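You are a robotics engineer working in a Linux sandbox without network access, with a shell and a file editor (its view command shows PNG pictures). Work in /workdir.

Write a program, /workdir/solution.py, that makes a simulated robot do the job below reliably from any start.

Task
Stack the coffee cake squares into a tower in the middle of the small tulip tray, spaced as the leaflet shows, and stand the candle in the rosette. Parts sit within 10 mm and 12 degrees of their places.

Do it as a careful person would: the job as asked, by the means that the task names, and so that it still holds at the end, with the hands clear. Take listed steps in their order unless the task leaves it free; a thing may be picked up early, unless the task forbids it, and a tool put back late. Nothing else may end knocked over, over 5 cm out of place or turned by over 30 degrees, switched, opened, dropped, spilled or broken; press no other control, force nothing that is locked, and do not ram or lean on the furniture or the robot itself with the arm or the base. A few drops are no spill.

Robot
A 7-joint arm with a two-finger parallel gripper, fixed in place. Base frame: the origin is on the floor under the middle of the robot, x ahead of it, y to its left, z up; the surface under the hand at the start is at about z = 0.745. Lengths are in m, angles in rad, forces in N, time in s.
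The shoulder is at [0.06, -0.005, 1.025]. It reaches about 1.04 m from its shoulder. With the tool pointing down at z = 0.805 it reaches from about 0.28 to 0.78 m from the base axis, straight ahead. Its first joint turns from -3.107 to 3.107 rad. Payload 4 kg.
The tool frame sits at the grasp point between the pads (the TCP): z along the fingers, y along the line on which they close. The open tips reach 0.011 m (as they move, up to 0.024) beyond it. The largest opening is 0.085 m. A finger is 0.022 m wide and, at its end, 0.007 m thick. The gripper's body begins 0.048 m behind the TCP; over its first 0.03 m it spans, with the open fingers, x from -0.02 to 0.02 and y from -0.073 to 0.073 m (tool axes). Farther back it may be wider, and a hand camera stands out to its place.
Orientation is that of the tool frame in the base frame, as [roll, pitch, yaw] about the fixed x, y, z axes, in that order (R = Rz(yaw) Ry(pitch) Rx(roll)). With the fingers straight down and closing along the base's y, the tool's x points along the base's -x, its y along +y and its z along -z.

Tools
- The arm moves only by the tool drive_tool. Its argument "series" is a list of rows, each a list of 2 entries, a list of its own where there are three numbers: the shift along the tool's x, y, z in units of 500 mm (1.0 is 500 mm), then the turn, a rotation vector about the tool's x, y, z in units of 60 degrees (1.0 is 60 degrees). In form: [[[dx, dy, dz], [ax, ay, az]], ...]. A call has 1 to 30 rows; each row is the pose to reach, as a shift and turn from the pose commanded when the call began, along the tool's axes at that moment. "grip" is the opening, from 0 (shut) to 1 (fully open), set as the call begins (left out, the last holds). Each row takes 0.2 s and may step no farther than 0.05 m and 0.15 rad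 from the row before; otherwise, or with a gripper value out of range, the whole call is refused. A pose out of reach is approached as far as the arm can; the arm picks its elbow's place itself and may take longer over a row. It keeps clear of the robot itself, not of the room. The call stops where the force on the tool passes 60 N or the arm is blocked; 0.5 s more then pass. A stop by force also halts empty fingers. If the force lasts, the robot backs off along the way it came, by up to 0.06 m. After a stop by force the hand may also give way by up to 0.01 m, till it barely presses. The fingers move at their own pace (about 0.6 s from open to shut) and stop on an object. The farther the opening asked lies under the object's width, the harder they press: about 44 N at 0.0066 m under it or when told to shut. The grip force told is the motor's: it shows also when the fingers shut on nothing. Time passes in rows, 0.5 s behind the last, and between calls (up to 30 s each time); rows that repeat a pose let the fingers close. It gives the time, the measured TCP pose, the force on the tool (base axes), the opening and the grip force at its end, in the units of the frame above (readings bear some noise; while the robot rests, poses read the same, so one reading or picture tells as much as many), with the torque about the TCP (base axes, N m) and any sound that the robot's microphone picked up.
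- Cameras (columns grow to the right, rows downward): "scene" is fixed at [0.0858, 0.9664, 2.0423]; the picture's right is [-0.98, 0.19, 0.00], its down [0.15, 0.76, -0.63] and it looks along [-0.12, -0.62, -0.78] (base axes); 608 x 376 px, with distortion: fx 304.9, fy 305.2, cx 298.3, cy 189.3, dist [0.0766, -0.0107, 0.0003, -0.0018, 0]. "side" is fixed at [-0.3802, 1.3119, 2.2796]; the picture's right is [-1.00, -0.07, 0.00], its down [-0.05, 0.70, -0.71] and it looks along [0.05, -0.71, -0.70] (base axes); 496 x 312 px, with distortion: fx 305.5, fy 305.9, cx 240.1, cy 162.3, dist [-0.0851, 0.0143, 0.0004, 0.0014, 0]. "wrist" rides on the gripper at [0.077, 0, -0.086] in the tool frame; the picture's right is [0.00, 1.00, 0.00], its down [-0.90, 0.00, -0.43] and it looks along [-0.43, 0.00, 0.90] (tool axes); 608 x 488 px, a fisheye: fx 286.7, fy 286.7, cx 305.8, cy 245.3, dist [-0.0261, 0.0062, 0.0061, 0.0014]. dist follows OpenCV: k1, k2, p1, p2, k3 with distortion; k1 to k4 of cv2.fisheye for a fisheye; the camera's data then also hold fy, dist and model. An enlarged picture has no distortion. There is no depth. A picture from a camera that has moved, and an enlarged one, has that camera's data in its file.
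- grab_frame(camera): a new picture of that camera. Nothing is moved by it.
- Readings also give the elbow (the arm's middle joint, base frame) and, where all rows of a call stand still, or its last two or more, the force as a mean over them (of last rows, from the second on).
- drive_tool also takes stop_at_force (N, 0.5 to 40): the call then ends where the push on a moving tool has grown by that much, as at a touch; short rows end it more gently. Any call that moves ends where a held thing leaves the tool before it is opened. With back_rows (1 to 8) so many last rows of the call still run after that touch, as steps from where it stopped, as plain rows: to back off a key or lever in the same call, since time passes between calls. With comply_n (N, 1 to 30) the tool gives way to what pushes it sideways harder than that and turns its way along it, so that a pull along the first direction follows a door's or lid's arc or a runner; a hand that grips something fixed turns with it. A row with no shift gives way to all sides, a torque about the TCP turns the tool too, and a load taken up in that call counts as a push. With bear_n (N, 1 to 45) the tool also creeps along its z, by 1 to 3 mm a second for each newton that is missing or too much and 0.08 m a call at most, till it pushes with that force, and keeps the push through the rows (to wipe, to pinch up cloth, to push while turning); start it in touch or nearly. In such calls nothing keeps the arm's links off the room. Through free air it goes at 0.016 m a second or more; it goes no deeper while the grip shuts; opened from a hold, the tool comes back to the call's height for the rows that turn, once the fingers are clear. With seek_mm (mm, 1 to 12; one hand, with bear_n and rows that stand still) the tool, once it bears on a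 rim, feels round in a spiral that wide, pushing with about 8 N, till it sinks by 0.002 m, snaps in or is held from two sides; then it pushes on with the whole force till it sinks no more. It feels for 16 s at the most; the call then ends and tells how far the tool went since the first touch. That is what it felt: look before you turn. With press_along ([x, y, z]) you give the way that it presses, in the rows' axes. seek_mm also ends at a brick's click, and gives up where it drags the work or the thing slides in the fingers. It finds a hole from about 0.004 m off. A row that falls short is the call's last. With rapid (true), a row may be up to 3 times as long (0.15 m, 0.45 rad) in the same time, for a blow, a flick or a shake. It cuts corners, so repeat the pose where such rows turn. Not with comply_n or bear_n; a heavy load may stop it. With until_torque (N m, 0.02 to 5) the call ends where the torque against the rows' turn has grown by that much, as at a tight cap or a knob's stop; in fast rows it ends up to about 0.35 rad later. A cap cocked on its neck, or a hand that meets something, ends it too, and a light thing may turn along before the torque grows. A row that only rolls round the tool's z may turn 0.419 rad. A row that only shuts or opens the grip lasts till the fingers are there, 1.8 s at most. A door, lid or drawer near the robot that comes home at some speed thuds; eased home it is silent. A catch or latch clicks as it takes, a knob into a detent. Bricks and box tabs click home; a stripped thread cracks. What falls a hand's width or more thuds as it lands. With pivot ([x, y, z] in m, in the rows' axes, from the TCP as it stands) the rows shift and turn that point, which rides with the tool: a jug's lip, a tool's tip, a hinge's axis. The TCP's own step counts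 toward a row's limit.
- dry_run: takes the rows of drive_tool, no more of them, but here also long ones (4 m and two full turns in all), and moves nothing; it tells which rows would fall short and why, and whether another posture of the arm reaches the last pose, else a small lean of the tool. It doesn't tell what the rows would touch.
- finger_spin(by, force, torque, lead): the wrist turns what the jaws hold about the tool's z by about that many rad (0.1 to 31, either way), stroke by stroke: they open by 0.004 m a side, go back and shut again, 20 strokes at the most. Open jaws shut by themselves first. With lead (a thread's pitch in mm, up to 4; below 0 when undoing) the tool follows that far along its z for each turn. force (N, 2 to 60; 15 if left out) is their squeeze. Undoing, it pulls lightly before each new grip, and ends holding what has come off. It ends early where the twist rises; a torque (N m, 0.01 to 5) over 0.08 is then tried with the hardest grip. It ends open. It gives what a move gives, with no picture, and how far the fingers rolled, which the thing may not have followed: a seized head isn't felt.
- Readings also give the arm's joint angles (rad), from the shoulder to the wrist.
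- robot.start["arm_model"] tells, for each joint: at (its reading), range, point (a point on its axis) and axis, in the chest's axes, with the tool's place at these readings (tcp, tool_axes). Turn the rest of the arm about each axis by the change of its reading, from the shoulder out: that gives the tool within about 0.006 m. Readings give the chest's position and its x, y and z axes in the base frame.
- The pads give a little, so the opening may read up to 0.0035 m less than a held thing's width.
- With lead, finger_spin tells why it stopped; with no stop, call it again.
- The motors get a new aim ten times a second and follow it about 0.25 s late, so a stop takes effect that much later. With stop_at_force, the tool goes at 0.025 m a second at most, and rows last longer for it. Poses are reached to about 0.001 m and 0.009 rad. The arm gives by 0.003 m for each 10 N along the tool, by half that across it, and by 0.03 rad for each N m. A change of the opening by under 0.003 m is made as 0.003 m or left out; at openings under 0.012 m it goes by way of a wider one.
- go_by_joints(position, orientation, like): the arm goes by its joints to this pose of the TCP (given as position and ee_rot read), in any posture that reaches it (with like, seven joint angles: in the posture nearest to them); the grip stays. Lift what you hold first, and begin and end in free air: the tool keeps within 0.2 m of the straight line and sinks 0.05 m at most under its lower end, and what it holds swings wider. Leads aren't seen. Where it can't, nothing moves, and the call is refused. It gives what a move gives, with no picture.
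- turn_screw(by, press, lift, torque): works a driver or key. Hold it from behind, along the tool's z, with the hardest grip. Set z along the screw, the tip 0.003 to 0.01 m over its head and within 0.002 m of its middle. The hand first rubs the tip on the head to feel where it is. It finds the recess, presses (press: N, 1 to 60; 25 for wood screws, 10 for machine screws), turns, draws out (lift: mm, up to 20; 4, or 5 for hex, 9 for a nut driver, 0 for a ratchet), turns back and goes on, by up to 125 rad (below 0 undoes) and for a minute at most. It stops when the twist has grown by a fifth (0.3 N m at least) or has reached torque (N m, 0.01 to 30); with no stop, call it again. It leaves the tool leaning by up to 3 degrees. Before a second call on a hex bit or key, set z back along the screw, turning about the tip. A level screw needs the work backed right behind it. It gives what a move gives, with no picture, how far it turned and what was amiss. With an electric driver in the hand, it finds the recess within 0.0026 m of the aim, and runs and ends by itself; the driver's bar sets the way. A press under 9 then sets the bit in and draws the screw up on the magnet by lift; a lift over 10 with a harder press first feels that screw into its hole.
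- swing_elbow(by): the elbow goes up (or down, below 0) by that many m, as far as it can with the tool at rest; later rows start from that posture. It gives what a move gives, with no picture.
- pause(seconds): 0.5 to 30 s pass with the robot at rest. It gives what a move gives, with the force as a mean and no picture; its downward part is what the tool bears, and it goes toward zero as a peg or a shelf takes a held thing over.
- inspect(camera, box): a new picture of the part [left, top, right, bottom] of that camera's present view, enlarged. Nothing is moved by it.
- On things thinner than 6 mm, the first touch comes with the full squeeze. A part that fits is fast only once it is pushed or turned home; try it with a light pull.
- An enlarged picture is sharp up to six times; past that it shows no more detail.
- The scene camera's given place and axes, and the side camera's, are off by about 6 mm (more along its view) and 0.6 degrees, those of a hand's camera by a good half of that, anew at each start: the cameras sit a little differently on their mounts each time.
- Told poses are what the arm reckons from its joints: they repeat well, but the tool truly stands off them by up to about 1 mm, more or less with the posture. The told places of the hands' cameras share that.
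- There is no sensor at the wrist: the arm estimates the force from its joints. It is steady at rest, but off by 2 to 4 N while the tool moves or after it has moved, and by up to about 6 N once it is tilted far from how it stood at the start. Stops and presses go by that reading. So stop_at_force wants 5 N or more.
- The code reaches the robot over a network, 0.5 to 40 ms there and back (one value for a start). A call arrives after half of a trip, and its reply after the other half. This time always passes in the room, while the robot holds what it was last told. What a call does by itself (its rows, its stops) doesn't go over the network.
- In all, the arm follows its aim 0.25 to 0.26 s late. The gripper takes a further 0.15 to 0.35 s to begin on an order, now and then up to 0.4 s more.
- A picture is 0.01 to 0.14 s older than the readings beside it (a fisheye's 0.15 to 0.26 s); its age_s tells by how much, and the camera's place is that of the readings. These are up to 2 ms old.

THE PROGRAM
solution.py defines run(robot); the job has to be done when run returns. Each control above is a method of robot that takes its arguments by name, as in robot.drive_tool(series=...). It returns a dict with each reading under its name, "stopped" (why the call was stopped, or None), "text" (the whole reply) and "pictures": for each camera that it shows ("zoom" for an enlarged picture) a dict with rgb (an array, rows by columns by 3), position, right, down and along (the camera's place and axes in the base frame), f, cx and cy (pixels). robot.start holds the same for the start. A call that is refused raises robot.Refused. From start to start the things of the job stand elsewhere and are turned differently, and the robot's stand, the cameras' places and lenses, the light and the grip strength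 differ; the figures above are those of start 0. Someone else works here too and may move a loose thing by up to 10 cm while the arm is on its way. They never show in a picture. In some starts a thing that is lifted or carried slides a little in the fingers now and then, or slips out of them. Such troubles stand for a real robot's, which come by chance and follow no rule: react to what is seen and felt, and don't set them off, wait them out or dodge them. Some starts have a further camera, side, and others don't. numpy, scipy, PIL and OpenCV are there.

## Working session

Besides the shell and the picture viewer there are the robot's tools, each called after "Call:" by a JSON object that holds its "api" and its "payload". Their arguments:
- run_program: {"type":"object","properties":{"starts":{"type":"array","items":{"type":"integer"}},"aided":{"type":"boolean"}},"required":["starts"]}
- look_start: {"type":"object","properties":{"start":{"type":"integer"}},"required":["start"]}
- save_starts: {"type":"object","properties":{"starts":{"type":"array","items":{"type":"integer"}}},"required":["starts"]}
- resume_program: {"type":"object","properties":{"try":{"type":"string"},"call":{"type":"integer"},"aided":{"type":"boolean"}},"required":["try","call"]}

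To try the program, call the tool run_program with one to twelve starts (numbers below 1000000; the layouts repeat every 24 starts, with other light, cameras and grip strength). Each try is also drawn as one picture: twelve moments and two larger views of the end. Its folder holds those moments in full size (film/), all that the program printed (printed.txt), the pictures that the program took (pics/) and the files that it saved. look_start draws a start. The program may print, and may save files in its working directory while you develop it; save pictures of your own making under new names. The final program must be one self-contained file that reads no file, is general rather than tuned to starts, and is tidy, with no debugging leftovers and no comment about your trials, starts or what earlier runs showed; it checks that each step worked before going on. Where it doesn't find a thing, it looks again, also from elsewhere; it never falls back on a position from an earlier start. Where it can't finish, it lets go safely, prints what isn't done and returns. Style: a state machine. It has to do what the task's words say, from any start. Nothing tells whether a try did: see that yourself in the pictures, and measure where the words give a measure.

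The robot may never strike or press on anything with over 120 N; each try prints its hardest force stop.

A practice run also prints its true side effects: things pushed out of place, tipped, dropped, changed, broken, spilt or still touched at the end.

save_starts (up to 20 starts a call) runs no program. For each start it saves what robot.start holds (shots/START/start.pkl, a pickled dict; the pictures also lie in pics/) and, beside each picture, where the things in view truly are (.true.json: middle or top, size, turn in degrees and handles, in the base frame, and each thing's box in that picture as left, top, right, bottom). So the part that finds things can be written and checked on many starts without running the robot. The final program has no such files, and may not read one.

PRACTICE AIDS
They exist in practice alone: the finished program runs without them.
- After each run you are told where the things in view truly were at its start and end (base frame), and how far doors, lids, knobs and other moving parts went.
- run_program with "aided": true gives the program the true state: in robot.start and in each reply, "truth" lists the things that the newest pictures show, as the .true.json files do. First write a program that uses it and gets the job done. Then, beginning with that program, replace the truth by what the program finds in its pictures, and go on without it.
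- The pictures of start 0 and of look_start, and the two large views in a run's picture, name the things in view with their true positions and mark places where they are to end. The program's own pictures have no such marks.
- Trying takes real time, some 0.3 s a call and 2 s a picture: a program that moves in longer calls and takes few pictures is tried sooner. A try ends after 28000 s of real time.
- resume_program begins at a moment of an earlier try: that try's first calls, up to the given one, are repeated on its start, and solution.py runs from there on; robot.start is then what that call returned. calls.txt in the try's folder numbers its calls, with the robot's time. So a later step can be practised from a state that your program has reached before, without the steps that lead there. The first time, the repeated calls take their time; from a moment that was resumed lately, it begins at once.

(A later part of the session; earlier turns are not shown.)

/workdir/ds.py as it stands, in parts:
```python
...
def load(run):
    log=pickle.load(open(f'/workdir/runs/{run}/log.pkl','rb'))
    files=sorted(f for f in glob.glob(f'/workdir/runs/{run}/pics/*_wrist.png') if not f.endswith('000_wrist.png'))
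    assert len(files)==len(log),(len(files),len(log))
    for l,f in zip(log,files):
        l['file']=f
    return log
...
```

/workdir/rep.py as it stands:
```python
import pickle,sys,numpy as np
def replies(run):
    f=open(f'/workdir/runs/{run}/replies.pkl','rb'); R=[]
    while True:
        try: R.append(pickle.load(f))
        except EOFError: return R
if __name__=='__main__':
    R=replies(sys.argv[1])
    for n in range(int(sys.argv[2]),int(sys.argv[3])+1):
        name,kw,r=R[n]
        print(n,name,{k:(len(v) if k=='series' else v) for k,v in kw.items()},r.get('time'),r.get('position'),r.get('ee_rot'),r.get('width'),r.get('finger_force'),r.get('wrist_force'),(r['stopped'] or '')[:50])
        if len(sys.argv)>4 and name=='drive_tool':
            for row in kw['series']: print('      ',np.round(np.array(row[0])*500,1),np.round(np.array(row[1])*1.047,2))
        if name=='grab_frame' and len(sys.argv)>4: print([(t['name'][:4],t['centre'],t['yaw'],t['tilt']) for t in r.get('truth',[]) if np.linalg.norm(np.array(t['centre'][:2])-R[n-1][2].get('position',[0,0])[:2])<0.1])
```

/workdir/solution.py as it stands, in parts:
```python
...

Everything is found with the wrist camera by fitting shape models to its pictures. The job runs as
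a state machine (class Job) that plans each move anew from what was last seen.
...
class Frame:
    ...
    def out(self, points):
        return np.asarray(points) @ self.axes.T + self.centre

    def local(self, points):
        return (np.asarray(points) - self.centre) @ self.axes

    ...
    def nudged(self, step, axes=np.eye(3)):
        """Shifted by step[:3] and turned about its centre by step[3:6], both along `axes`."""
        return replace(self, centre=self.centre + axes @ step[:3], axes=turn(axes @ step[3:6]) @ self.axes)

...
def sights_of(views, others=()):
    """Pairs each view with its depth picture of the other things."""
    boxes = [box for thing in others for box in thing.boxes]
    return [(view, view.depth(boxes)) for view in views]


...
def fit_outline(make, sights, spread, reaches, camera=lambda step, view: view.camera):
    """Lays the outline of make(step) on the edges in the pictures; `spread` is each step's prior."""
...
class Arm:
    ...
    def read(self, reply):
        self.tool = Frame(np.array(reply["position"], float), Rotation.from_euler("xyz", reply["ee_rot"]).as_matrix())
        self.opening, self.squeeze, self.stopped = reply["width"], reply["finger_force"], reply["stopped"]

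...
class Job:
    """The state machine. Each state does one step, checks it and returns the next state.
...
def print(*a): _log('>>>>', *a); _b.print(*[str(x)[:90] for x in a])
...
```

View /workdir/runs/018_start0/film.png

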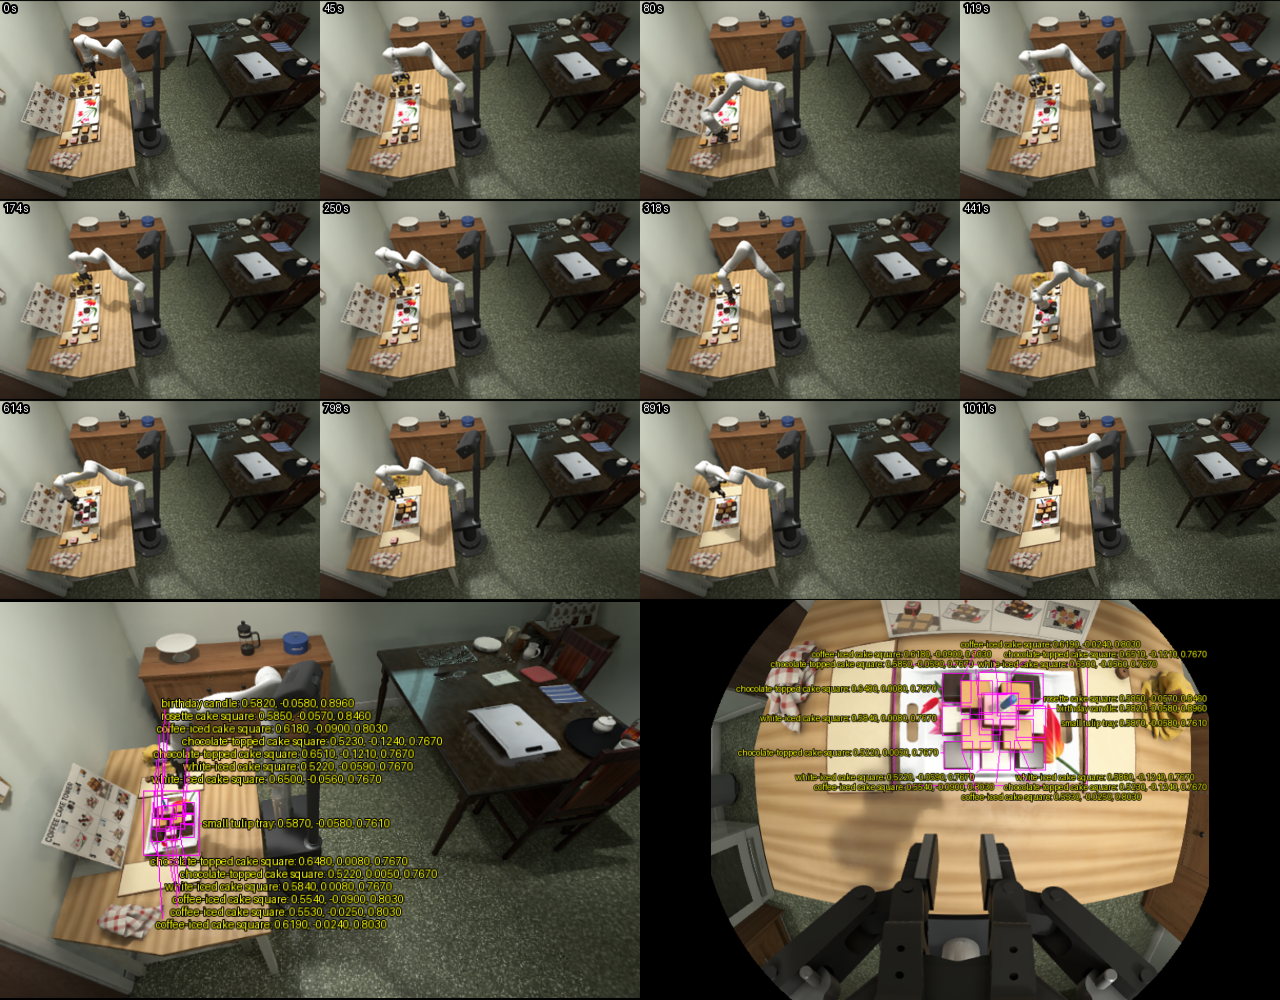

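```bash
cd /workdir && cat > replay.py <<'EOF'
"""replay.py RUN [own]: runs the run's (or the current) program on the recorded replies."""
import sys,os,glob,cv2,numpy as np,types
from rep import replies
class End(BaseException): pass
class Fake:
    class Refused(Exception): pass
    def __init__(s,run,stop=None):
        s.R=replies(run); s.n=0; s.start=s.R[0][2]; s.stop=stop
        s.files=iter(sorted(f for f in glob.glob(f'/workdir/runs/{run}/pics/*_wrist.png') if not f.endswith('/000_wrist.png')))
    def __getattr__(s,name):
        def f(**kw):
            s.n+=1
            if s.n>=len(s.R) or s.R[s.n][0]!=name or (s.stop and s.n>s.stop): raise End(s.n,name)
            r=dict(s.R[s.n][2])
            if name=='grab_frame':
                s.file=next(s.files); r['pictures']={'wrist':dict(r['pictures']['wrist'],rgb=cv2.imread(s.file)[:,:,::-1].copy())}
            return r
        return f
def load(run,own=True):
    os.environ['DBG_OUT']='/tmp/replay.txt'
    src=open(f'/workdir/runs/{run}/solution.py').read() if own else ''.join(open(f).read() for f in sorted(glob.glob('/workdir/src/[a-z]_*.py')))
    m=types.ModuleType('sol'); sys.modules['sol']=m; exec(compile(src,'sol','exec'),m.__dict__); return m
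def play(m,run,stop=None):
    try: m.run(Fake(run,stop))
    except End as e: print('ended',e)
EOF
cat > t12.py <<'EOF'
from replay import *
import pickle
run=sys.argv[1]; m=load(run); g=m.Job.check_tray; D=[]
def ct(s,view):
    S=m.sights_of([view], s.things+([s.arm.cargo] if s.arm.held else []))
    D.append((view,S[0][1],s.tray,s.arm.tool))
    g(s,view)
m.Job.check_tray=ct
import time; t=time.time(); play(m,run); print(time.time()-t)
rng=np.random.default_rng(0); np.set_printoptions(precision=2,suppress=True)
def test(v,d,tray,tool):
    f=m.fit_outline(lambda s: tray.nudged(np.array([s[0], s[1], 0, 0, 0, s[2]])), [(v,d)],[0.003,0.003,0.015], (0.006, 0.003, 0.002))
    return f.support,f.points,np.linalg.norm(f.thing.out(tray.local(tool.centre))-tool.centre)*1e3,np.linalg.norm(f.step[:2])*1e3,abs(f.step[2])*57
A=np.array([test(*x) for x in D]); print(np.percentile(A,[0,5,50,95,100],axis=0))
for mag in(0.006,0.012,0.03,0.08):
    B=[]
    for v,d,tray,tool in D:
        a=rng.uniform(0,6.3); B.append(test(v,d,tray.nudged(np.r_[mag*np.cos(a),mag*np.sin(a),0,0,0,rng.normal()*mag*2]),tool))
    B=np.array(B); print(mag,np.mean((B[:,1]>=20)&((B[:,0]<0.6)|(B[:,2]>4.5))),np.percentile(B[:,0],[10,50,90]))
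EOF
python t12.py 018_start0
```

```text
grip: the grip on the chocolate square is not sound
grip: the grip on the chocolate square is not sound
grip: the grip on the chocolate square is not sound
grip: the grip on the chocolate square is not sound
grip: the grip on the chocolate square is not sound
grip: the grip on the chocolate square is not sound
grip: the grip on the chocolate square is not sound
lower: the tray has moved
lower: the tray has moved
lower: the tray has moved
grip: the grip on the rosette square is not sound
Done: the tower stands and the candle is in the rosette.
33.68703055381775
[[  0.76  29.     0.06   0.1    0.  ]
 [  0.97  34.     0.17   0.16   0.01]
 [  1.    84.5    0.61   0.6    0.06]
 [  1.   121.4    1.75   1.78   0.15]
 [  1.   136.     2.58   2.64   0.36]]
0.006 0.8888888888888888 [0.97 1.   1.  ]
0.012 0.9074074074074074 [0.36 0.7  1.  ]
0.03 0.9814814814814815 [0.17 0.29 0.56]
0.08 0.9629629629629629 [0.08 0.23 0.4 ]
```

```bash
cd /workdir && ls && cat build.sh && cat src/a_things.py
```

```text
__pycache__
aided.py
alib.py
build.sh
built.py
cls.py
ds.py
exp.py
hand.py
hand2.py
lib.py
mod.py
mounts.pkl
odd.py
pics
plot.py
rep.py
replay.py
rim.py
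rimfit.npy
runs
sheet.py
shots
solution.py
src
start0
stats.npy
stats.py
t1.py
t10.py
t11.py
t12.py
t2.py
t3.py
t4.py
t5.py
t6.py
t7.py
t8.py
t9.py
tools_dump.py
v
#!/bin/sh
cd /workdir
if [ "$1" = final ]; then cat src/[a-y]_*.py > solution.py; else cat src/[a-z]_*.py > solution.py; fi
python -m py_compile solution.py && wc -l solution.py
"""Builds the cake tower of the leaflet on the tulip tray and stands the candle in its rosette.

Everything is found with the wrist camera by fitting shape models to its pictures. The job runs as
a state machine (class Job) that plans each move anew from what was last seen.
"""
from collections import Counter
from dataclasses import dataclass, replace
from functools import lru_cache
from itertools import product

import cv2
import numpy as np
from scipy.ndimage import maximum_filter
from scipy.spatial.transform import Rotation

UP = np.array([0.0, 0.0, 1.0])
TABLE_HEIGHT = 0.745
WORK_AREA = np.array([[0.28, -0.62], [0.82, 0.62]])
BACK_LIMIT, BACK_SLOPE = 0.778, 0.5     # the hand stays before this leaning plane, clear of the leaflet

CAKE_HALF = np.array([0.024, 0.024, 0.018])
ROSETTE_HALF = np.array([0.013, 0.013, 0.007])
KINDS = ("chocolate", "white", "coffee", "rosette")

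# Heights along the candle from the point where it is gripped, and its radii.
SPIKE_TIP, COLLAR_FOOT, COLLAR_TOP, SHOULDER, WAX_TOP, WICK_TOP = -0.053, -0.035, -0.0315, 0.0235, 0.0275, 0.034
SPIKE_RADIUS, WAX_RADIUS, COLLAR_RADIUS, HOLDER_RADIUS = 0.002, 0.005, 0.007, 0.014
CANDLE_SEAT = 0.07      # from the rosette square's centre up to that point of the seated candle

TRAY_HALF = np.array([0.1665, 0.113])
TRAY_FLOOR, TRAY_SIDE, TRAY_END, TRAY_RAMP = 0.004, 0.0138, 0.033, 0.127

# The leaflet's places in building order: kind, offsets in pitches along the tray's axes, layer.
PITCH = 0.064
PLACES = ([("chocolate", 0, 0, 0)]
          + [("chocolate", i, j, 0) for i, j in product((1, -1), repeat=2)]
          + [("white", i, j, 0) for i, j in ((1, 0), (-1, 0), (0, 1), (0, -1))]
          + [("coffee", i, j, 1) for i, j in product((0.5, -0.5), repeat=2)]
          + [("rosette", 0, 0, 2), ("candle", 0, 0, 3)])
NEEDED = Counter(kind for kind, *_ in PLACES)


# ---------------------------------------------------------------- shapes

def unit(vector):
    return vector / np.linalg.norm(vector, axis=-1, keepdims=True)


def wrap(angle, period=2 * np.pi):
    return (angle + period / 2) % period - period / 2


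def ramp(value, zero, one):
    return np.clip((value - zero) / (one - zero), 0, 1)


def turn(vector):
    return Rotation.from_rotvec(vector).as_matrix()


@dataclass(frozen=True, eq=False)
class Frame:
    """A place and three axes (the columns of `axes`)."""
    centre: np.ndarray
    axes: np.ndarray

    def out(self, points):
        return np.asarray(points) @ self.axes.T + self.centre

    def local(self, points):
        return (np.asarray(points) - self.centre) @ self.axes

    def shifted(self, shift):
        return replace(self, centre=self.centre + shift)

    def nudged(self, step, axes=np.eye(3)):
        """Shifted by step[:3] and turned about its centre by step[3:6], both along `axes`."""
        return replace(self, centre=self.centre + axes @ step[:3], axes=turn(axes @ step[3:6]) @ self.axes)

    def carried(self, before, after):
        """Where it ends if it rides with a frame that goes from `before` to `after`."""
        return replace(self, centre=after.out(before.local(self.centre)),
                       axes=after.axes @ before.axes.T @ self.axes)

    @property
    def yaw(self):
        return np.arctan2(self.axes[1, 0], self.axes[0, 0])

    @property
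    def tilt(self):
        return np.arccos(np.clip(self.axes[2, 2], -1, 1))


@dataclass(frozen=True, eq=False)
class Box(Frame):
    half: np.ndarray

    @property
    def boxes(self):
        return [self]

    @property
    def height(self):
        """From its centre to its highest or lowest corner."""
        return np.abs(self.axes[2]) @ self.half

    def entry(self, origin, rays):
        """How far along each ray the box begins; infinite where the ray misses it."""
        start, along = self.local(origin), rays @ self.axes + 1e-9
        low, high = (-self.half - start) / along, (self.half - start) / along
        near, far = np.minimum(low, high).max(-1), np.maximum(low, high).min(-1)
        return np.where((near < far) & (far > 0), near, np.inf)

    def distance(self, points):
        """Signed distance of points from the box, negative inside."""
        beyond = np.abs(self.local(points)) - self.half
        return np.linalg.norm(np.maximum(beyond, 0), axis=-1) + np.minimum(beyond.max(-1), 0)

    def column(self):
        """The upright box that holds this one and all the space below it."""
        x, y, _ = self.axes[:, np.abs(self.axes[2]).argmin()]
        axes = turn(UP * np.arctan2(y, x))
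        return Box(self.centre - UP, axes, np.abs(axes.T @ self.axes) @ self.half + UP)

    def skin(self, spacing):
        """Points all over its faces."""
        lines = [np.linspace(-h, h, int(np.ceil(2 * h / spacing)) + 1) for h in self.half]
        grid = np.stack(np.meshgrid(*lines), -1).reshape(-1, 3)
        return self.out(grid[np.isclose(np.abs(grid), self.half).any(1)])


def cake_faces():
    """Normal and corners (anticlockwise from outside) of the icing, the foot and the four sides.

    The corners are where the rounded edges appear to be."""
    half, foot, icing, top = 0.0235, -0.0164, 0.0152, 0.0183
    square = half * np.array([[1, -1, 0], [1, 1, 0], [-1, 1, 0], [-1, -1, 0]])
    side = square[[0, 1, 1, 0]] + np.outer([foot, foot, icing, icing], UP)
    quarters = [turn(UP * k * np.pi / 2) for k in range(4)]
    normals = [UP, -UP] + [quarter[:, 0] for quarter in quarters]
    corners = [square + UP * top, square[::-1] + UP * foot] + [side @ quarter.T for quarter in quarters]
    return np.array(normals), np.array(corners)


FACE_NORMALS, FACE_CORNERS = cake_faces()
FACE_MIDDLES = FACE_CORNERS.mean(1)
FACE_SAMPLES = FACE_MIDDLES[:, None] + 0.78 * (
    np.concatenate([FACE_CORNERS, (FACE_CORNERS + np.roll(FACE_CORNERS, 1, 1)) / 2], 1) - FACE_MIDDLES[:, None])
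EDGE_WAYS = np.roll(FACE_CORNERS, -1, 1) - FACE_CORNERS
EDGE_POINTS = FACE_CORNERS[:, :, None] + EDGE_WAYS[:, :, None] * np.linspace(0.12, 0.88, 8)[:, None]
EDGE_NEIGHBOURS = (np.cross(EDGE_WAYS, FACE_NORMALS[:, None]) @ FACE_NORMALS.T).argmax(-1)


@dataclass(frozen=True, eq=False)
class Cake(Frame):
    """A cake square; its z axis leaves through the icing. `scale` is its shape under a grip."""
    kind: str
    scale: tuple = (1, 1, 1)

    def pinched(self, way, opening):
        dent = max(0, 1 - opening / (2 * CAKE_HALF[0]))
        return replace(self, scale=tuple(1 - dent * np.abs(way @ self.axes)))

    @property
    def body(self):
        return Box(self.centre, self.axes, CAKE_HALF)

    @property
    def boxes(self):
        rosette = Box(self.out(UP * (CAKE_HALF[2] + ROSETTE_HALF[2])), self.axes, ROSETTE_HALF)
        return [self.body, rosette] if self.kind == "rosette" else [self.body]

    def outline(self, eye):
        """Edge points, their directions, whether `eye` sees them, and the sign of the step outward."""
        facing = (unit(self.local(eye) - FACE_MIDDLES) * FACE_NORMALS).sum(1)
        shown = (facing[:, None] > 0.03) & (facing[EDGE_NEIGHBOURS] < 0.03)
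        shown[2:, 2] = (facing[2:] > 0.1) & (self.kind != "chocolate")
        sign = np.ones((6, 4))
        sign[0] = self.kind == "chocolate"
        count = EDGE_POINTS.shape[2]
        return (self.out(EDGE_POINTS.reshape(-1, 3) * self.scale),
                np.repeat(EDGE_WAYS.reshape(-1, 3) @ self.axes.T, count, 0),
                np.repeat(shown, count), np.repeat(sign, count))


# The candle's round edges: height, radius, and the (outward, upward) normals of the two faces that meet there.
CANDLE_RINGS = np.array([[COLLAR_FOOT, COLLAR_RADIUS, 0, -1, 1, 0],
                         [COLLAR_TOP, COLLAR_RADIUS, 1, 0, 0, 1],
                         [COLLAR_TOP, WAX_RADIUS, 0, 1, 1, 0],
                         [SHOULDER, WAX_RADIUS, 1, 0, 0.8, 0.6],
                         [WAX_TOP, SPIKE_RADIUS, 0.8, 0.6, 0, 1]])
CANDLE_FLANKS = np.array([(height, WAX_RADIUS) for height in np.linspace(COLLAR_TOP + 0.004, SHOULDER - 0.002, 12)]
                         + [(height, SPIKE_RADIUS) for height in SPIKE_TIP + np.array([0.004, 0.007, 0.01])])


def spokes(angles):
    return np.stack([np.cos(angles), np.sin(angles), np.zeros_like(angles)], -1)


@dataclass(frozen=True, eq=False)
class Candle(Frame):
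    """The candle; its z axis leaves through the wick."""
    kind = "candle"

    def pinched(self, way, opening):
        return self

    def part(self, low, high, radius):
        return Box(self.out(UP * (low + high) / 2), self.axes, np.array([radius, radius, (high - low) / 2]))

    @property
    def body(self):
        return self.part(COLLAR_FOOT, WICK_TOP, WAX_RADIUS)

    @property
    def boxes(self):
        return [self.body]

    def outline(self, eye):
        eye = self.local(eye)
        off_axis = np.hypot(*eye[:2]) + 1e-9
        heights, radii = np.tile(CANDLE_FLANKS, (2, 1)).T
        grazing = np.repeat([1, -1], len(CANDLE_FLANKS)) * np.arccos(np.minimum(radii / off_axis, 1))
        flanks = spokes(np.arctan2(eye[1], eye[0]) + grazing) * radii[:, None] + np.outer(heights, UP)
        outward = spokes(np.linspace(0, 2 * np.pi, 14, endpoint=False))
        height, radius, *normals = CANDLE_RINGS.T[..., None, None]
        rings = outward * radius + UP * height
        lower, upper = (((eye - rings) * (outward * across + UP * along)).sum(-1) > 0
                        for across, along in (normals[:2], normals[2:]))
        shown = lower != upper
        shown[1] &= outward @ eye > -0.6 * off_axis
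        shown[2] = lower[2] & upper[2]
        points = np.vstack([flanks, rings.reshape(-1, 3)])
        ways = np.vstack([np.tile(UP, (len(flanks), 1)), np.tile(np.cross(UP, outward), (len(rings), 1))])
        return (self.out(points), ways @ self.axes.T,
                np.r_[np.full(len(flanks), off_axis > 3 * WAX_RADIUS), shown.ravel()], np.zeros(len(points)))


def name_of(thing):
    return thing.kind if thing.kind == "candle" else f"{thing.kind} square"


def tray_rim():
    """Points round the rim, anticlockwise from above, and the rim's direction at each."""
    def half_rim(lead):
        x = np.linspace(0.16, -0.16, 41) - lead
        y = np.linspace(0.105, -0.105, 27) - lead
        height = np.interp(np.abs(x), [TRAY_RAMP, TRAY_HALF[0]], [TRAY_SIDE, TRAY_END - 0.001])
        points = np.vstack([np.c_[x, np.full_like(x, TRAY_HALF[1]), height],
                            np.c_[np.full_like(y, -TRAY_HALF[0]), y, np.full_like(y, TRAY_END)]])
        return np.vstack([points, points * [-1, -1, 1]])
    return half_rim(0), unit(half_rim(0.001) - half_rim(0))


RIM_POINTS, RIM_WAYS = tray_rim()


class Tray(Frame):
    """The tray; its centre lies on the table and its x axis runs lengthwise."""

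    def holds(self, thing):
        return (np.abs(self.local(thing.centre)[:2]) < TRAY_HALF).all()

    @property
    def boxes(self):
        """The rim: low sides, and ends that rise in steps."""
        spans = [(0, TRAY_HALF[0], TRAY_HALF[1] - 0.014, TRAY_HALF[1], TRAY_SIDE),
                 (TRAY_RAMP - 0.004, TRAY_HALF[0], 0, TRAY_HALF[1], TRAY_SIDE),
                 (TRAY_RAMP + 0.008, TRAY_HALF[0], 0, TRAY_HALF[1], (TRAY_SIDE + TRAY_END) / 2),
                 (TRAY_RAMP + 0.022, TRAY_HALF[0], 0, TRAY_HALF[1], TRAY_END)]
        return [Box(self.out(np.array([i * (x0 + x1), j * (y0 + y1), top]) / 2), self.axes,
                    np.array([x1 - x0, y1 - y0, top]) / 2)
                for x0, x1, y0, y1, top in spans for i, j in product((1, -1), repeat=2)]

    def outline(self, eye):
        return (self.out(RIM_POINTS), RIM_WAYS @ self.axes.T, np.ones(len(RIM_POINTS), bool),
                -np.ones(len(RIM_POINTS)))


def finger_reach(opening):
    """How far the finger tips stand beyond the TCP."""
    return 0.0235 - 2.6 * (opening - 0.015) ** 2


def hand_boxes(tool, opening):
    """Pads, their backs, the knuckles, the gripper's body and the camera."""
    tip, y = finger_reach(opening), opening / 2
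    finger = [(-0.011, 0.011, y, y + 0.007, tip - 0.038, tip),
              (-0.0075, 0.0075, y + 0.007, y + 0.0135, tip - 0.043, tip - 0.006),
              (-0.0195, 0.0195, 0.8 * y + 0.004, y + 0.013, tip - 0.064, tip - 0.042),
              (-0.014, 0.014, y + 0.013, y + 0.032, tip - 0.068, tip - 0.046)]
    spans = finger + [(x0, x1, -y1, -y0, z0, z1) for x0, x1, y0, y1, z0, z1 in finger] + [
        (-0.02, 0.02, -0.073, 0.073, -0.1, -0.048),
        (-0.058, 0.04, -0.045, 0.045, -0.2, -0.085),
        (0.06, 0.1, -0.02, 0.02, -0.12, -0.075)]
    spans = np.reshape(spans, (-1, 3, 2))
    return [Box(tool.out(span.mean(1)), tool.axes, (span[:, 1] - span[:, 0]) / 2) for span in spans]
```

```bash
cd /workdir && cat src/b_vision.py
```

```text
# ---------------------------------------------------------------- pictures

SPONGE, TRAY_WHITE, CANDLE_BLUE = range(len(KINDS), len(KINDS) + 3)
FIELD_OF_VIEW = 1.0


def colour_classes(rgb):
    """How well each pixel suits each icing (in the order of KINDS), sponge, tray and candle."""
    log = np.log(cv2.GaussianBlur(rgb, (0, 0), 1.2) + 4)
    warmth, rose = log[..., 0] - log[..., 2], log[..., 0] - log[..., 1]
    hue, red = rose / np.maximum(warmth, 0.03), rose - 0.33 * warmth
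    rows, columns = warmth.shape
    light = log[..., 0] - np.log(np.percentile(rgb[rows // 12:3 * rows // 5, columns // 6:-columns // 6], 75) + 4)
    return np.dstack([
        ramp(hue, 0.42, 0.55) * ramp(hue, 1.0, 0.8) * ramp(light, 0, -0.6),
        ramp(warmth, 0.32, 0.22) * ramp(red, 0.03, 0) * ramp(red, -0.1, -0.06) * ramp(light, -1.4, -1.0),
        (0.4 * ramp(warmth, 0.25, 0.4) + 0.6 * ramp(warmth, 0.6, 0.78)) * ramp(np.abs(red), 0.1, 0.05),
        ramp(hue, 0.7, 0.9) * ramp(hue, 1.4, 1.2) * ramp(warmth, 0.08, 0.18) * ramp(warmth, 0.7, 0.5)
        * ramp(light, -1.3, -0.8),
        ramp(red, 0.02, 0.07) * ramp(red, 0.45, 0.35) * ramp(warmth, 0.35, 0.75) * ramp(light, -0.1, -0.5),
        ramp(np.abs(warmth), 0.17, 0.08) * ramp(np.abs(rose), 0.1, 0.05) * ramp(light, -1.3, -0.9),
        ramp(warmth, -0.15, -0.4) * ramp(rose - warmth, 0.03, 0.1) * ramp(log[..., 2], 3.0, 3.4)])


def lens_radius(angle, distortion):
    """Distance from the picture's centre, in focal lengths, of a ray at `angle` from the axis."""
    if distortion is None:
        return np.tan(np.minimum(angle, 1.3))
    square = angle * angle
    k1, k2, k3, k4 = distortion
    return angle * (1 + square * (k1 + square * (k2 + square * (k3 + square * k4))))


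@lru_cache(maxsize=4)
def pixel_rays(shape, focal, middle, distortion):
    """The ray of every second pixel, in the camera's axes."""
    rows, columns = np.mgrid[:shape[0]:2, :shape[1]:2] + 0.5
    offset = np.dstack([columns - middle[0], rows - middle[1]]) / focal
    angles = np.linspace(0, 1.3, 400)
    angle = np.interp(np.linalg.norm(offset, axis=2), lens_radius(angles, distortion), angles)
    return np.dstack([unit(offset + 1e-9) * np.sin(angle)[..., None], np.cos(angle)])


class View:
    """One picture of the wrist camera; `mount` corrects the camera's told place and axes."""

    def __init__(self, picture, hand, mount):
        self.rgb = np.asarray(picture["rgb"], np.float32)[..., :3]
        self.focal, self.middle = float(picture["f"]), (float(picture["cx"]), float(picture["cy"]))
        fisheye = picture.get("model") == "fisheye"
        self.distortion = tuple(float(k) for k in picture["dist"]) if fisheye else None
        axes = Rotation.from_matrix(np.array([picture[name] for name in ("right", "down", "along")]).T).as_matrix()
        self.told = Frame(np.array(picture["position"], float), axes)
        self.hand = hand
        self.classes = colour_classes(self.rgb)
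        smooth = cv2.GaussianBlur(self.rgb, (0, 0), 0.9)
        level = cv2.GaussianBlur(self.rgb.mean(2), (0, 0), 6)[..., None] + 25
        self.slopes = [cv2.Sobel(smooth, cv2.CV_32F, *way, ksize=1) / level for way in ((1, 0), (0, 1))]
        self.remount(mount)

    def remount(self, mount):
        self.camera = self.told.nudged(mount, self.told.axes)
        rays = pixel_rays(self.rgb.shape[:2], self.focal, self.middle, self.distortion)
        self.rays = rays @ self.camera.axes.T
        self.free = np.where(rays[..., 2] > np.cos(FIELD_OF_VIEW), np.inf, 0)
        self.free[[0, -1]] = self.free[:, [0, -1]] = 0
        self.free = self.depth(self.hand)

    def hide(self, boxes):
        self.free = self.depth(boxes)

    def depth(self, boxes):
        """How far each ray gets before it meets the hand or one of the boxes."""
        depth = self.free.copy()
        for box in boxes:
            box = replace(box, half=box.half + 0.0015)
            way = box.centre - self.camera.centre
            spread = way @ way - box.half @ box.half
            near = self.rays @ way > (np.sqrt(spread) if spread > 0 else -np.inf)
            depth[near] = np.minimum(depth[near], box.entry(self.camera.centre, self.rays[near]))
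        return depth

    def project(self, points, camera=None):
        x, y, z = np.moveaxis((camera or self.camera).local(points).astype(np.float32), -1, 0)
        off_axis = np.sqrt(x * x + y * y) + 1e-9
        scale = self.focal * lens_radius(np.minimum(np.arctan2(off_axis, z), 1.5), self.distortion) / off_axis
        return np.stack([x * scale + self.middle[0], y * scale + self.middle[1]], -1)

    def lookup(self, points, depth):
        """Row and column of each point, and whether nothing hides it."""
        pixels = self.project(points) + 0.5
        row = np.clip(pixels[..., 1], 0, self.rgb.shape[0] - 1).astype(int)
        column = np.clip(pixels[..., 0], 0, self.rgb.shape[1] - 1).astype(int)
        way = points - self.camera.centre
        return row, column, np.einsum("...i,...i", way, way) < depth[row // 2, column // 2] ** 2

    def find_edges(self, pixels, normals, sign, reach):
        """Offset along each normal (pixels) of the best colour step within reach, and its strength."""
        steps = np.linspace(-1, 1, 41)
        spots = (pixels[:, None] + normals[:, None] * (reach[:, None] * steps)[..., None]).astype(np.float32)
        across = sum(cv2.remap(slope, spots[..., 0], spots[..., 1], cv2.INTER_CUBIC) * normals[:, axis, None, None]
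                     for axis, slope in enumerate(self.slopes))
        strength = np.linalg.norm(across, axis=2) * np.where(across.sum(2) * sign[:, None] < 0, 0.35, 1)
        peaks = np.zeros_like(strength)
        inner = strength[:, 1:-1]
        peaks[:, 1:-1] = inner * ((inner >= strength[:, :-2]) & (inner >= strength[:, 2:]))
        best = (np.sqrt(peaks) * (1 - 0.5 * steps ** 2)).argmax(1)
        return steps[best] * reach, peaks[np.arange(len(best)), best]


def sights_of(views, others=()):
    """Pairs each view with its depth picture of the other things."""
    boxes = [box for thing in others for box in thing.boxes]
    return [(view, view.depth(boxes)) for view in views]


@dataclass
class Fit:
    """A fitted thing, its steps from the guess, the share of its edges found, and their number."""
    thing: Frame
    step: np.ndarray
    support: float
    points: int


def fit_outline(make, sights, spread, reaches, camera=lambda step, view: view.camera):
    """Lays the outline of make(step) on the edges in the pictures; `spread` is each step's prior."""
    spread = np.asarray(spread, float)
    step, support, points = np.zeros(len(spread)), 0.0, 0
    for reach in reaches:
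        trials = [step] + list(step + 0.01 * np.diag(spread))
        things = [make(trial) for trial in trials]
        rows, misses, weights = [], [], []
        for view, depth in sights:
            eye = view.camera.centre
            spots, ways, shown, sign = things[0].outline(eye)
            shown = shown & view.lookup(spots, depth)[2]
            if not shown.any():
                continue
            pixels = np.array([view.project(thing.outline(eye)[0][shown], camera(trial, view))
                               for trial, thing in zip(trials, things)], float)
            ahead = view.project(spots[shown] + 0.002 * unit(ways[shown]), camera(step, view))
            normals = unit(ahead - pixels[0] + 1e-9) @ np.array([[0, 1], [-1, 0]])
            scale = view.focal / np.linalg.norm(spots[shown] - eye, axis=1)
            offset, strength = view.find_edges(pixels[0], normals, sign[shown], 1.5 + reach * scale)
            noise = 0.5 + 0.0004 * scale
            rows.append(((pixels[1:] - pixels[0]) * normals).sum(2).T / 0.01 / noise[:, None])
            misses.append(offset / noise)
            weights.append(ramp(strength, 0.03, 0.12))
        if not rows:
            return Fit(make(step), step, 0.0, 0)
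        rows, misses, weights = np.vstack(rows), np.concatenate(misses), np.concatenate(weights)
        change = np.zeros(len(step))
        for tolerance in np.geomspace(max(reach / 0.001, 1.2), 1.2, 6):
            trust = weights / (1 + ((misses - rows @ change) / tolerance) ** 2)
            change = np.linalg.solve((rows.T * trust) @ rows + np.eye(len(step)),
                                     rows.T @ (trust * misses) - step / spread)
        step = step + change * spread
        support, points = np.mean(weights * (np.abs(misses - rows @ change) < 1.5)), len(rows)
    return Fit(make(step), step, support, points)


# ---------------------------------------------------------------- finding the tray

def grid_over(area, spacing, height):
    x, y = (np.arange(low, high + spacing / 2, spacing) for low, high in np.transpose(area))
    return np.stack(np.meshgrid(x, y, [height], indexing="ij"), -1)[:, :, 0]


def fit_tray(tray, sights):
    return fit_outline(lambda s: tray.nudged(np.array([s[0], s[1], 0, 0, 0, s[2]])), sights,
                       [0.01, 0.01, 0.1], (0.008, 0.004, 0.002))


def search_tray(sights, table):
    """The best fit of a rim that is white within and not white without."""
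    spacing = 0.004
    ground = grid_over(WORK_AREA + [[-0.2], [0.2]], spacing, table + (TRAY_SIDE + TRAY_END) / 2)
    white = np.zeros(ground.shape[:2], np.float32)
    for view, depth in sights:
        row, column, seen = view.lookup(ground, depth)
        white += seen * (view.classes[row, column, TRAY_WHITE] - 0.5)
    around = grid_over([[-0.224] * 2, [0.224] * 2], spacing, 0)
    yaws, scores = np.radians(np.arange(-90, 90, 3)), []
    for yaw in yaws:
        beyond = (np.abs(around @ turn(UP * yaw))[..., :2] - TRAY_HALF).max(-1)
        kernel = -np.sign(beyond) * (np.abs(beyond) < 0.016)
        scores.append(cv2.filter2D(white, -1, kernel.astype(np.float32), borderType=cv2.BORDER_CONSTANT))
    k, i, j = np.unravel_index(np.argmax(scores), np.shape(scores))
    return fit_tray(Tray(np.r_[ground[i, j, :2], table], turn(UP * yaws[k])), sights)


def calibrate(tray, views):
    """Fits the tray's place (steps 0 to 3) and the camera's mounting (steps 4 to 9) together."""
    return fit_outline(lambda s: tray.nudged(np.array([s[0], s[1], s[2], 0, 0, s[3]])), sights_of(views),
                       [0.02, 0.02, 0.0003, 0.1] + [0.002] * 3 + [0.004] * 3, (0.014, 0.01, 0.006, 0.003, 0.002),
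                       lambda s, view: view.told.nudged(s[4:], view.told.axes))


# ---------------------------------------------------------------- finding cakes and the candle

# How far a pose may be off, along and about three axes.
AT_REST = np.array([0.003, 0.003, 0.001, 0.01, 0.01, 0.06])
FLAT = np.array([0.003, 0.003, 0.003, 0.002, 0.002, 0.06])
ANY_TILT = np.array([0.003, 0.003, 0.003, 0.06, 0.06, 0.06])
ROUGHLY = np.array([0.005, 0.005, 0.002, 0.01, 0.01, 0.12])
TUMBLED = np.array([0.006, 0.006, 0.006, 0.2, 0.2, 0.2])
IN_HAND = np.array([0.002, 0.001, 0.004, 0.015, 0.06, 0.03])
SLID = np.array([0.005, 0.001, 0.008, 0.02, 0.25, 0.03])


def cake_colours(centres, axes, sights):
    """How well cakes at these poses show sponge and each icing, and how much of them is in sight."""
    turned = np.swapaxes(axes, -1, -2)
    samples = centres[:, None, None] + (FACE_SAMPLES.reshape(-1, 3) @ turned).reshape(-1, *FACE_SAMPLES.shape)
    middles, normals = centres[:, None] + FACE_MIDDLES @ turned, FACE_NORMALS @ turned
    sponge, icing = np.zeros(len(centres)), np.zeros((len(centres), len(KINDS)))
    in_sight = np.zeros((len(centres), 6))
    for view, depth in sights:
        way = view.camera.centre - middles
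        distance = np.linalg.norm(way, axis=2)
        weight = np.clip((way * normals).sum(2) / distance - 0.15, 0, 0.5) * 0.3 / np.maximum(distance, 0.15)
        pose, face = np.nonzero(weight)
        row, column, seen = view.lookup(samples[pose, face], depth)
        share = seen * weight[pose, face, None] / seen.shape[1]
        in_sight[pose, face] += share.sum(1)
        top = face == 0
        icing[pose[top]] += (view.classes[row[top], column[top], :len(KINDS)] * share[top, :, None]).sum(1)
        sponge += np.bincount(pose, (view.classes[row, column, SPONGE] * share).sum(1) * ~top, len(centres))
    sides, tops = in_sight[:, 1:].sum(1), in_sight[:, 0]
    total = 2 * sides + tops + 0.1
    iced = ramp((icing + 0.04) / (tops[:, None] + 0.1), 0, 0.4)
    return (2 * sponge[:, None] + icing) / total[:, None] * (0.5 + 0.5 * iced), total


def candle_colours(centres, axes, sights):
    """How well candles at these poses show as a blue stripe, and how much of them is in sight."""
    upward = axes[..., None, :, 2]
    spine = centres[:, None] + np.linspace(COLLAR_TOP + 0.003, SHOULDER, 9)[:, None] * upward
    blue, in_sight = np.zeros(len(centres)), np.zeros(len(centres))
    for view, depth in sights:
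        aside = 1.9 * WAX_RADIUS * unit(np.cross(spine - view.camera.centre, upward) + 1e-9)
        row, column, seen = view.lookup(np.stack([spine, spine + aside, spine - aside]), depth)
        middle, left, right = view.classes[row, column, CANDLE_BLUE]
        blue += (seen[0] * (middle - (left + right) / 2)).mean(1)
        in_sight += seen[0].mean(1)
    return blue / (in_sight + 0.1), in_sight


def colour_scores(kind, centres, axes, sights):
    if kind == "candle":
        return candle_colours(centres, axes, sights)
    scores, in_sight = cake_colours(centres, axes, sights)
    return scores[:, KINDS.index(kind)], in_sight


def climb(thing, sights, spread, axes=np.eye(3), rounds=6):
    """The pose near this one whose colours suit best, by sampling ever more narrowly."""
    random = np.random.default_rng(0)
    mean, spread = np.zeros(6), np.array(spread, float)
    for _ in range(rounds):
        steps = mean + spread * random.standard_normal((250, 6))
        scores, _ = colour_scores(thing.kind, thing.centre + steps[:, :3] @ axes.T,
                                  turn(steps[:, 3:] @ axes.T) @ thing.axes, sights)
        best = steps[np.argsort(scores)[-25:]]
        mean, spread = best.mean(0), 0.25 * spread + 0.85 * best.std(0)
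    return thing.nudged(mean, axes)


@dataclass
class Sighting:
    """A cake or the candle with the evidence for it."""
    thing: Frame
    colour: float
    support: float
    points: int

    @property
    def merit(self):
        return self.colour + self.support if self.points >= 12 else 0.0

    @property
    def sure(self):
        return self.merit > 1.05 and self.support > 0.62 and self.colour > 0.25


def sight(thing, sights, spread, axes=np.eye(3)):
    """Fits the thing to the pictures, from a pose that is right to a few millimetres."""
    fit = fit_outline(lambda step: thing.nudged(step, axes), sights, spread, (0.004, 0.0025, 0.0015))
    colour, _ = colour_scores(thing.kind, fit.thing.centre[None], fit.thing.axes, sights)
    return Sighting(fit.thing, colour[0], fit.support, fit.points)


def best_of(sightings):
    return max(sightings, key=lambda sighting: sighting.merit)


def sight_near(thing, sights, spread, axes=np.eye(3), span=(0, 1)):
    """Like sight, but where the fit is poor it also starts from around, along the axes in `span`."""
    sighting = sight(thing, sights, spread, axes)
    if sighting.support > 0.75:
        return sighting
    starts = [thing.shifted(axes[:, span] @ step) for step in product((-0.006, 0, 0.006), repeat=2) if any(step)]
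    return best_of([sighting] + [sight(start, sights, spread, axes) for start in starts])


def sight_resting(thing, sights):
    """Fits a thing that lies somewhere; a cake that lies nearly flat on a face is taken to lie flat."""
    sighting = sight_near(thing, sights, ANY_TILT)
    faces = np.vstack([sighting.thing.axes.T, -sighting.thing.axes.T])
    top = faces[faces[:, 2].argmax()]
    if thing.kind == "candle" or top[2] < np.cos(0.25):
        return sighting
    flat = sight_near(sighting.thing.nudged(np.r_[0, 0, 0, np.cross(top, UP)]), sights, FLAT)
    return flat if flat.merit > sighting.merit - 0.08 else sighting


def overlap(thing, others):
    """How deep the thing would stand in the others."""
    inner = np.vstack([thing.body.skin(0.012), thing.centre])
    return max([-box.distance(inner).min() for other in others for box in other.boxes], default=-1)


UPRIGHT = [turn(UP * yaw) for yaw in np.radians(np.arange(0, 90, 15))]
ON_SIDE = [turn(UP * yaw) @ turn([np.pi / 2, 0, 0]) for yaw in np.radians(np.arange(0, 360, 20))]
UPSIDE_DOWN = [axes @ turn([np.pi, 0, 0]) for axes in UPRIGHT]
ASLANT = [turn(UP * yaw) @ turn([0.7, 0, 0]) for yaw in np.radians(np.arange(0, 360, 30))]


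def cake_seeds(sights, area, feet, attitudes, kinds, others):
    """The poses of a coarse grid that stand out by their colours, best first."""
    columns = [KINDS.index(kind) for kind in kinds]
    lifts = [Box(UP, axes, CAKE_HALF).height * UP for axes in attitudes]
    seeds = []
    for foot in feet:
        ground = grid_over(area, 0.009, foot)
        vacant = np.ones(ground.shape[:2], bool)
        for box in (box for thing in others for box in thing.boxes):
            vacant &= box.distance(ground + UP * CAKE_HALF[2]) > 0.012
        vacant[vacant] = cake_colours(ground[vacant] + lifts[0], attitudes[0], sights)[0].max(1) > 0.2
        scores = np.zeros(ground.shape[:2] + (len(attitudes), len(kinds)))
        for k, axes in enumerate(attitudes):
            colours, in_sight = cake_colours(ground[vacant] + lifts[k], axes, sights)
            scores[vacant, k] = colours[:, columns] * ramp(in_sight, 0, 1)[:, None]
        best = scores.max((2, 3))
        for i, j in zip(*np.nonzero((best == maximum_filter(best, 5)) & (best > 0.35))):
            k, kind = np.unravel_index(scores[i, j].argmax(), scores.shape[2:])
            seeds.append((best[i, j], Cake(ground[i, j] + lifts[k], attitudes[k], kinds[kind])))
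    return [cake for _, cake in sorted(seeds, key=lambda seed: -seed[0])]


def find_cakes(views, area, table, known, missing):
    """The missing cakes that lie in the area among the known things: first upright, then tumbled ones."""
    found, missing = [], Counter({kind: missing[kind] for kind in KINDS})
    levels = table + np.array([0.007, 0.042, 0.076])
    for feet, attitudes, spread in [(levels[:1], UPRIGHT, ROUGHLY), (levels, UPRIGHT, ROUGHLY),
                                    (levels, UPRIGHT + ON_SIDE + UPSIDE_DOWN + ASLANT, TUMBLED)]:
        if not +missing:
            break
        sights = sights_of(views, known + found)
        seeds = cake_seeds(sights, area, feet, attitudes, list(+missing), known + found)
        rough = [sight(climb(seed, sights, spread), sights, ANY_TILT) for seed in seeds[:2 * sum(missing.values()) + 6]]
        for guess in sorted(rough, key=lambda sighting: -sighting.merit):
            cake = guess.thing
            if missing[cake.kind] and guess.merit > 0.75 and overlap(cake, known + found) < 0.008:
                sighting = sight_resting(cake, sights_of(views, known + found))
                if sighting.sure and sighting.colour > 0.45:
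                    found.append(sighting.thing)
                    missing[cake.kind] -= 1
    return found


def either_way(candle):
    """The candle and, unless it stands, the same stripe with the wick at the other end."""
    reverse = candle.nudged(np.array([0, 0, COLLAR_TOP + WAX_TOP, np.pi, 0, 0]), candle.axes)
    return [way for way in (candle, reverse) if way.tilt < 2.2]


def find_candle(views, area, table, known):
    """The candle, standing or lying, as a list of one; empty if the pictures don't show it."""
    sights = sights_of(views, known)
    heights = table + np.array([0.007, 0.016, 0.03, 0.045, 0.06, 0.08, 0.1, 0.12, 0.14, 0.16])
    spots = np.vstack([grid_over(area, 0.005, height).reshape(-1, 3) for height in heights])
    blue, in_sight = np.zeros(len(spots)), np.full(len(spots), 0.5)
    for view, depth in sights:
        row, column, seen = view.lookup(spots, depth)
        blue += seen * view.classes[row, column, CANDLE_BLUE]
        in_sight += seen
    spots = spots[np.argsort(-blue / in_sight)[:3000]]
    attitudes = UPRIGHT[:1] + ON_SIDE[:9] + ASLANT
    scores = np.array([candle_colours(spots, axes, sights)[0] for axes in attitudes])
    sightings = []
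    for _ in range(4):
        k, i = np.unravel_index(scores.argmax(), scores.shape)
        scores[:, np.linalg.norm(spots - spots[i], axis=1) < 0.02] = -1
        rough = climb(Candle(spots[i], attitudes[k]), sights, TUMBLED)
        sightings += [sight(way, sights, ANY_TILT) for way in either_way(rough)]
    best = best_of(sightings)
    return [best.thing] if best.sure else []
```

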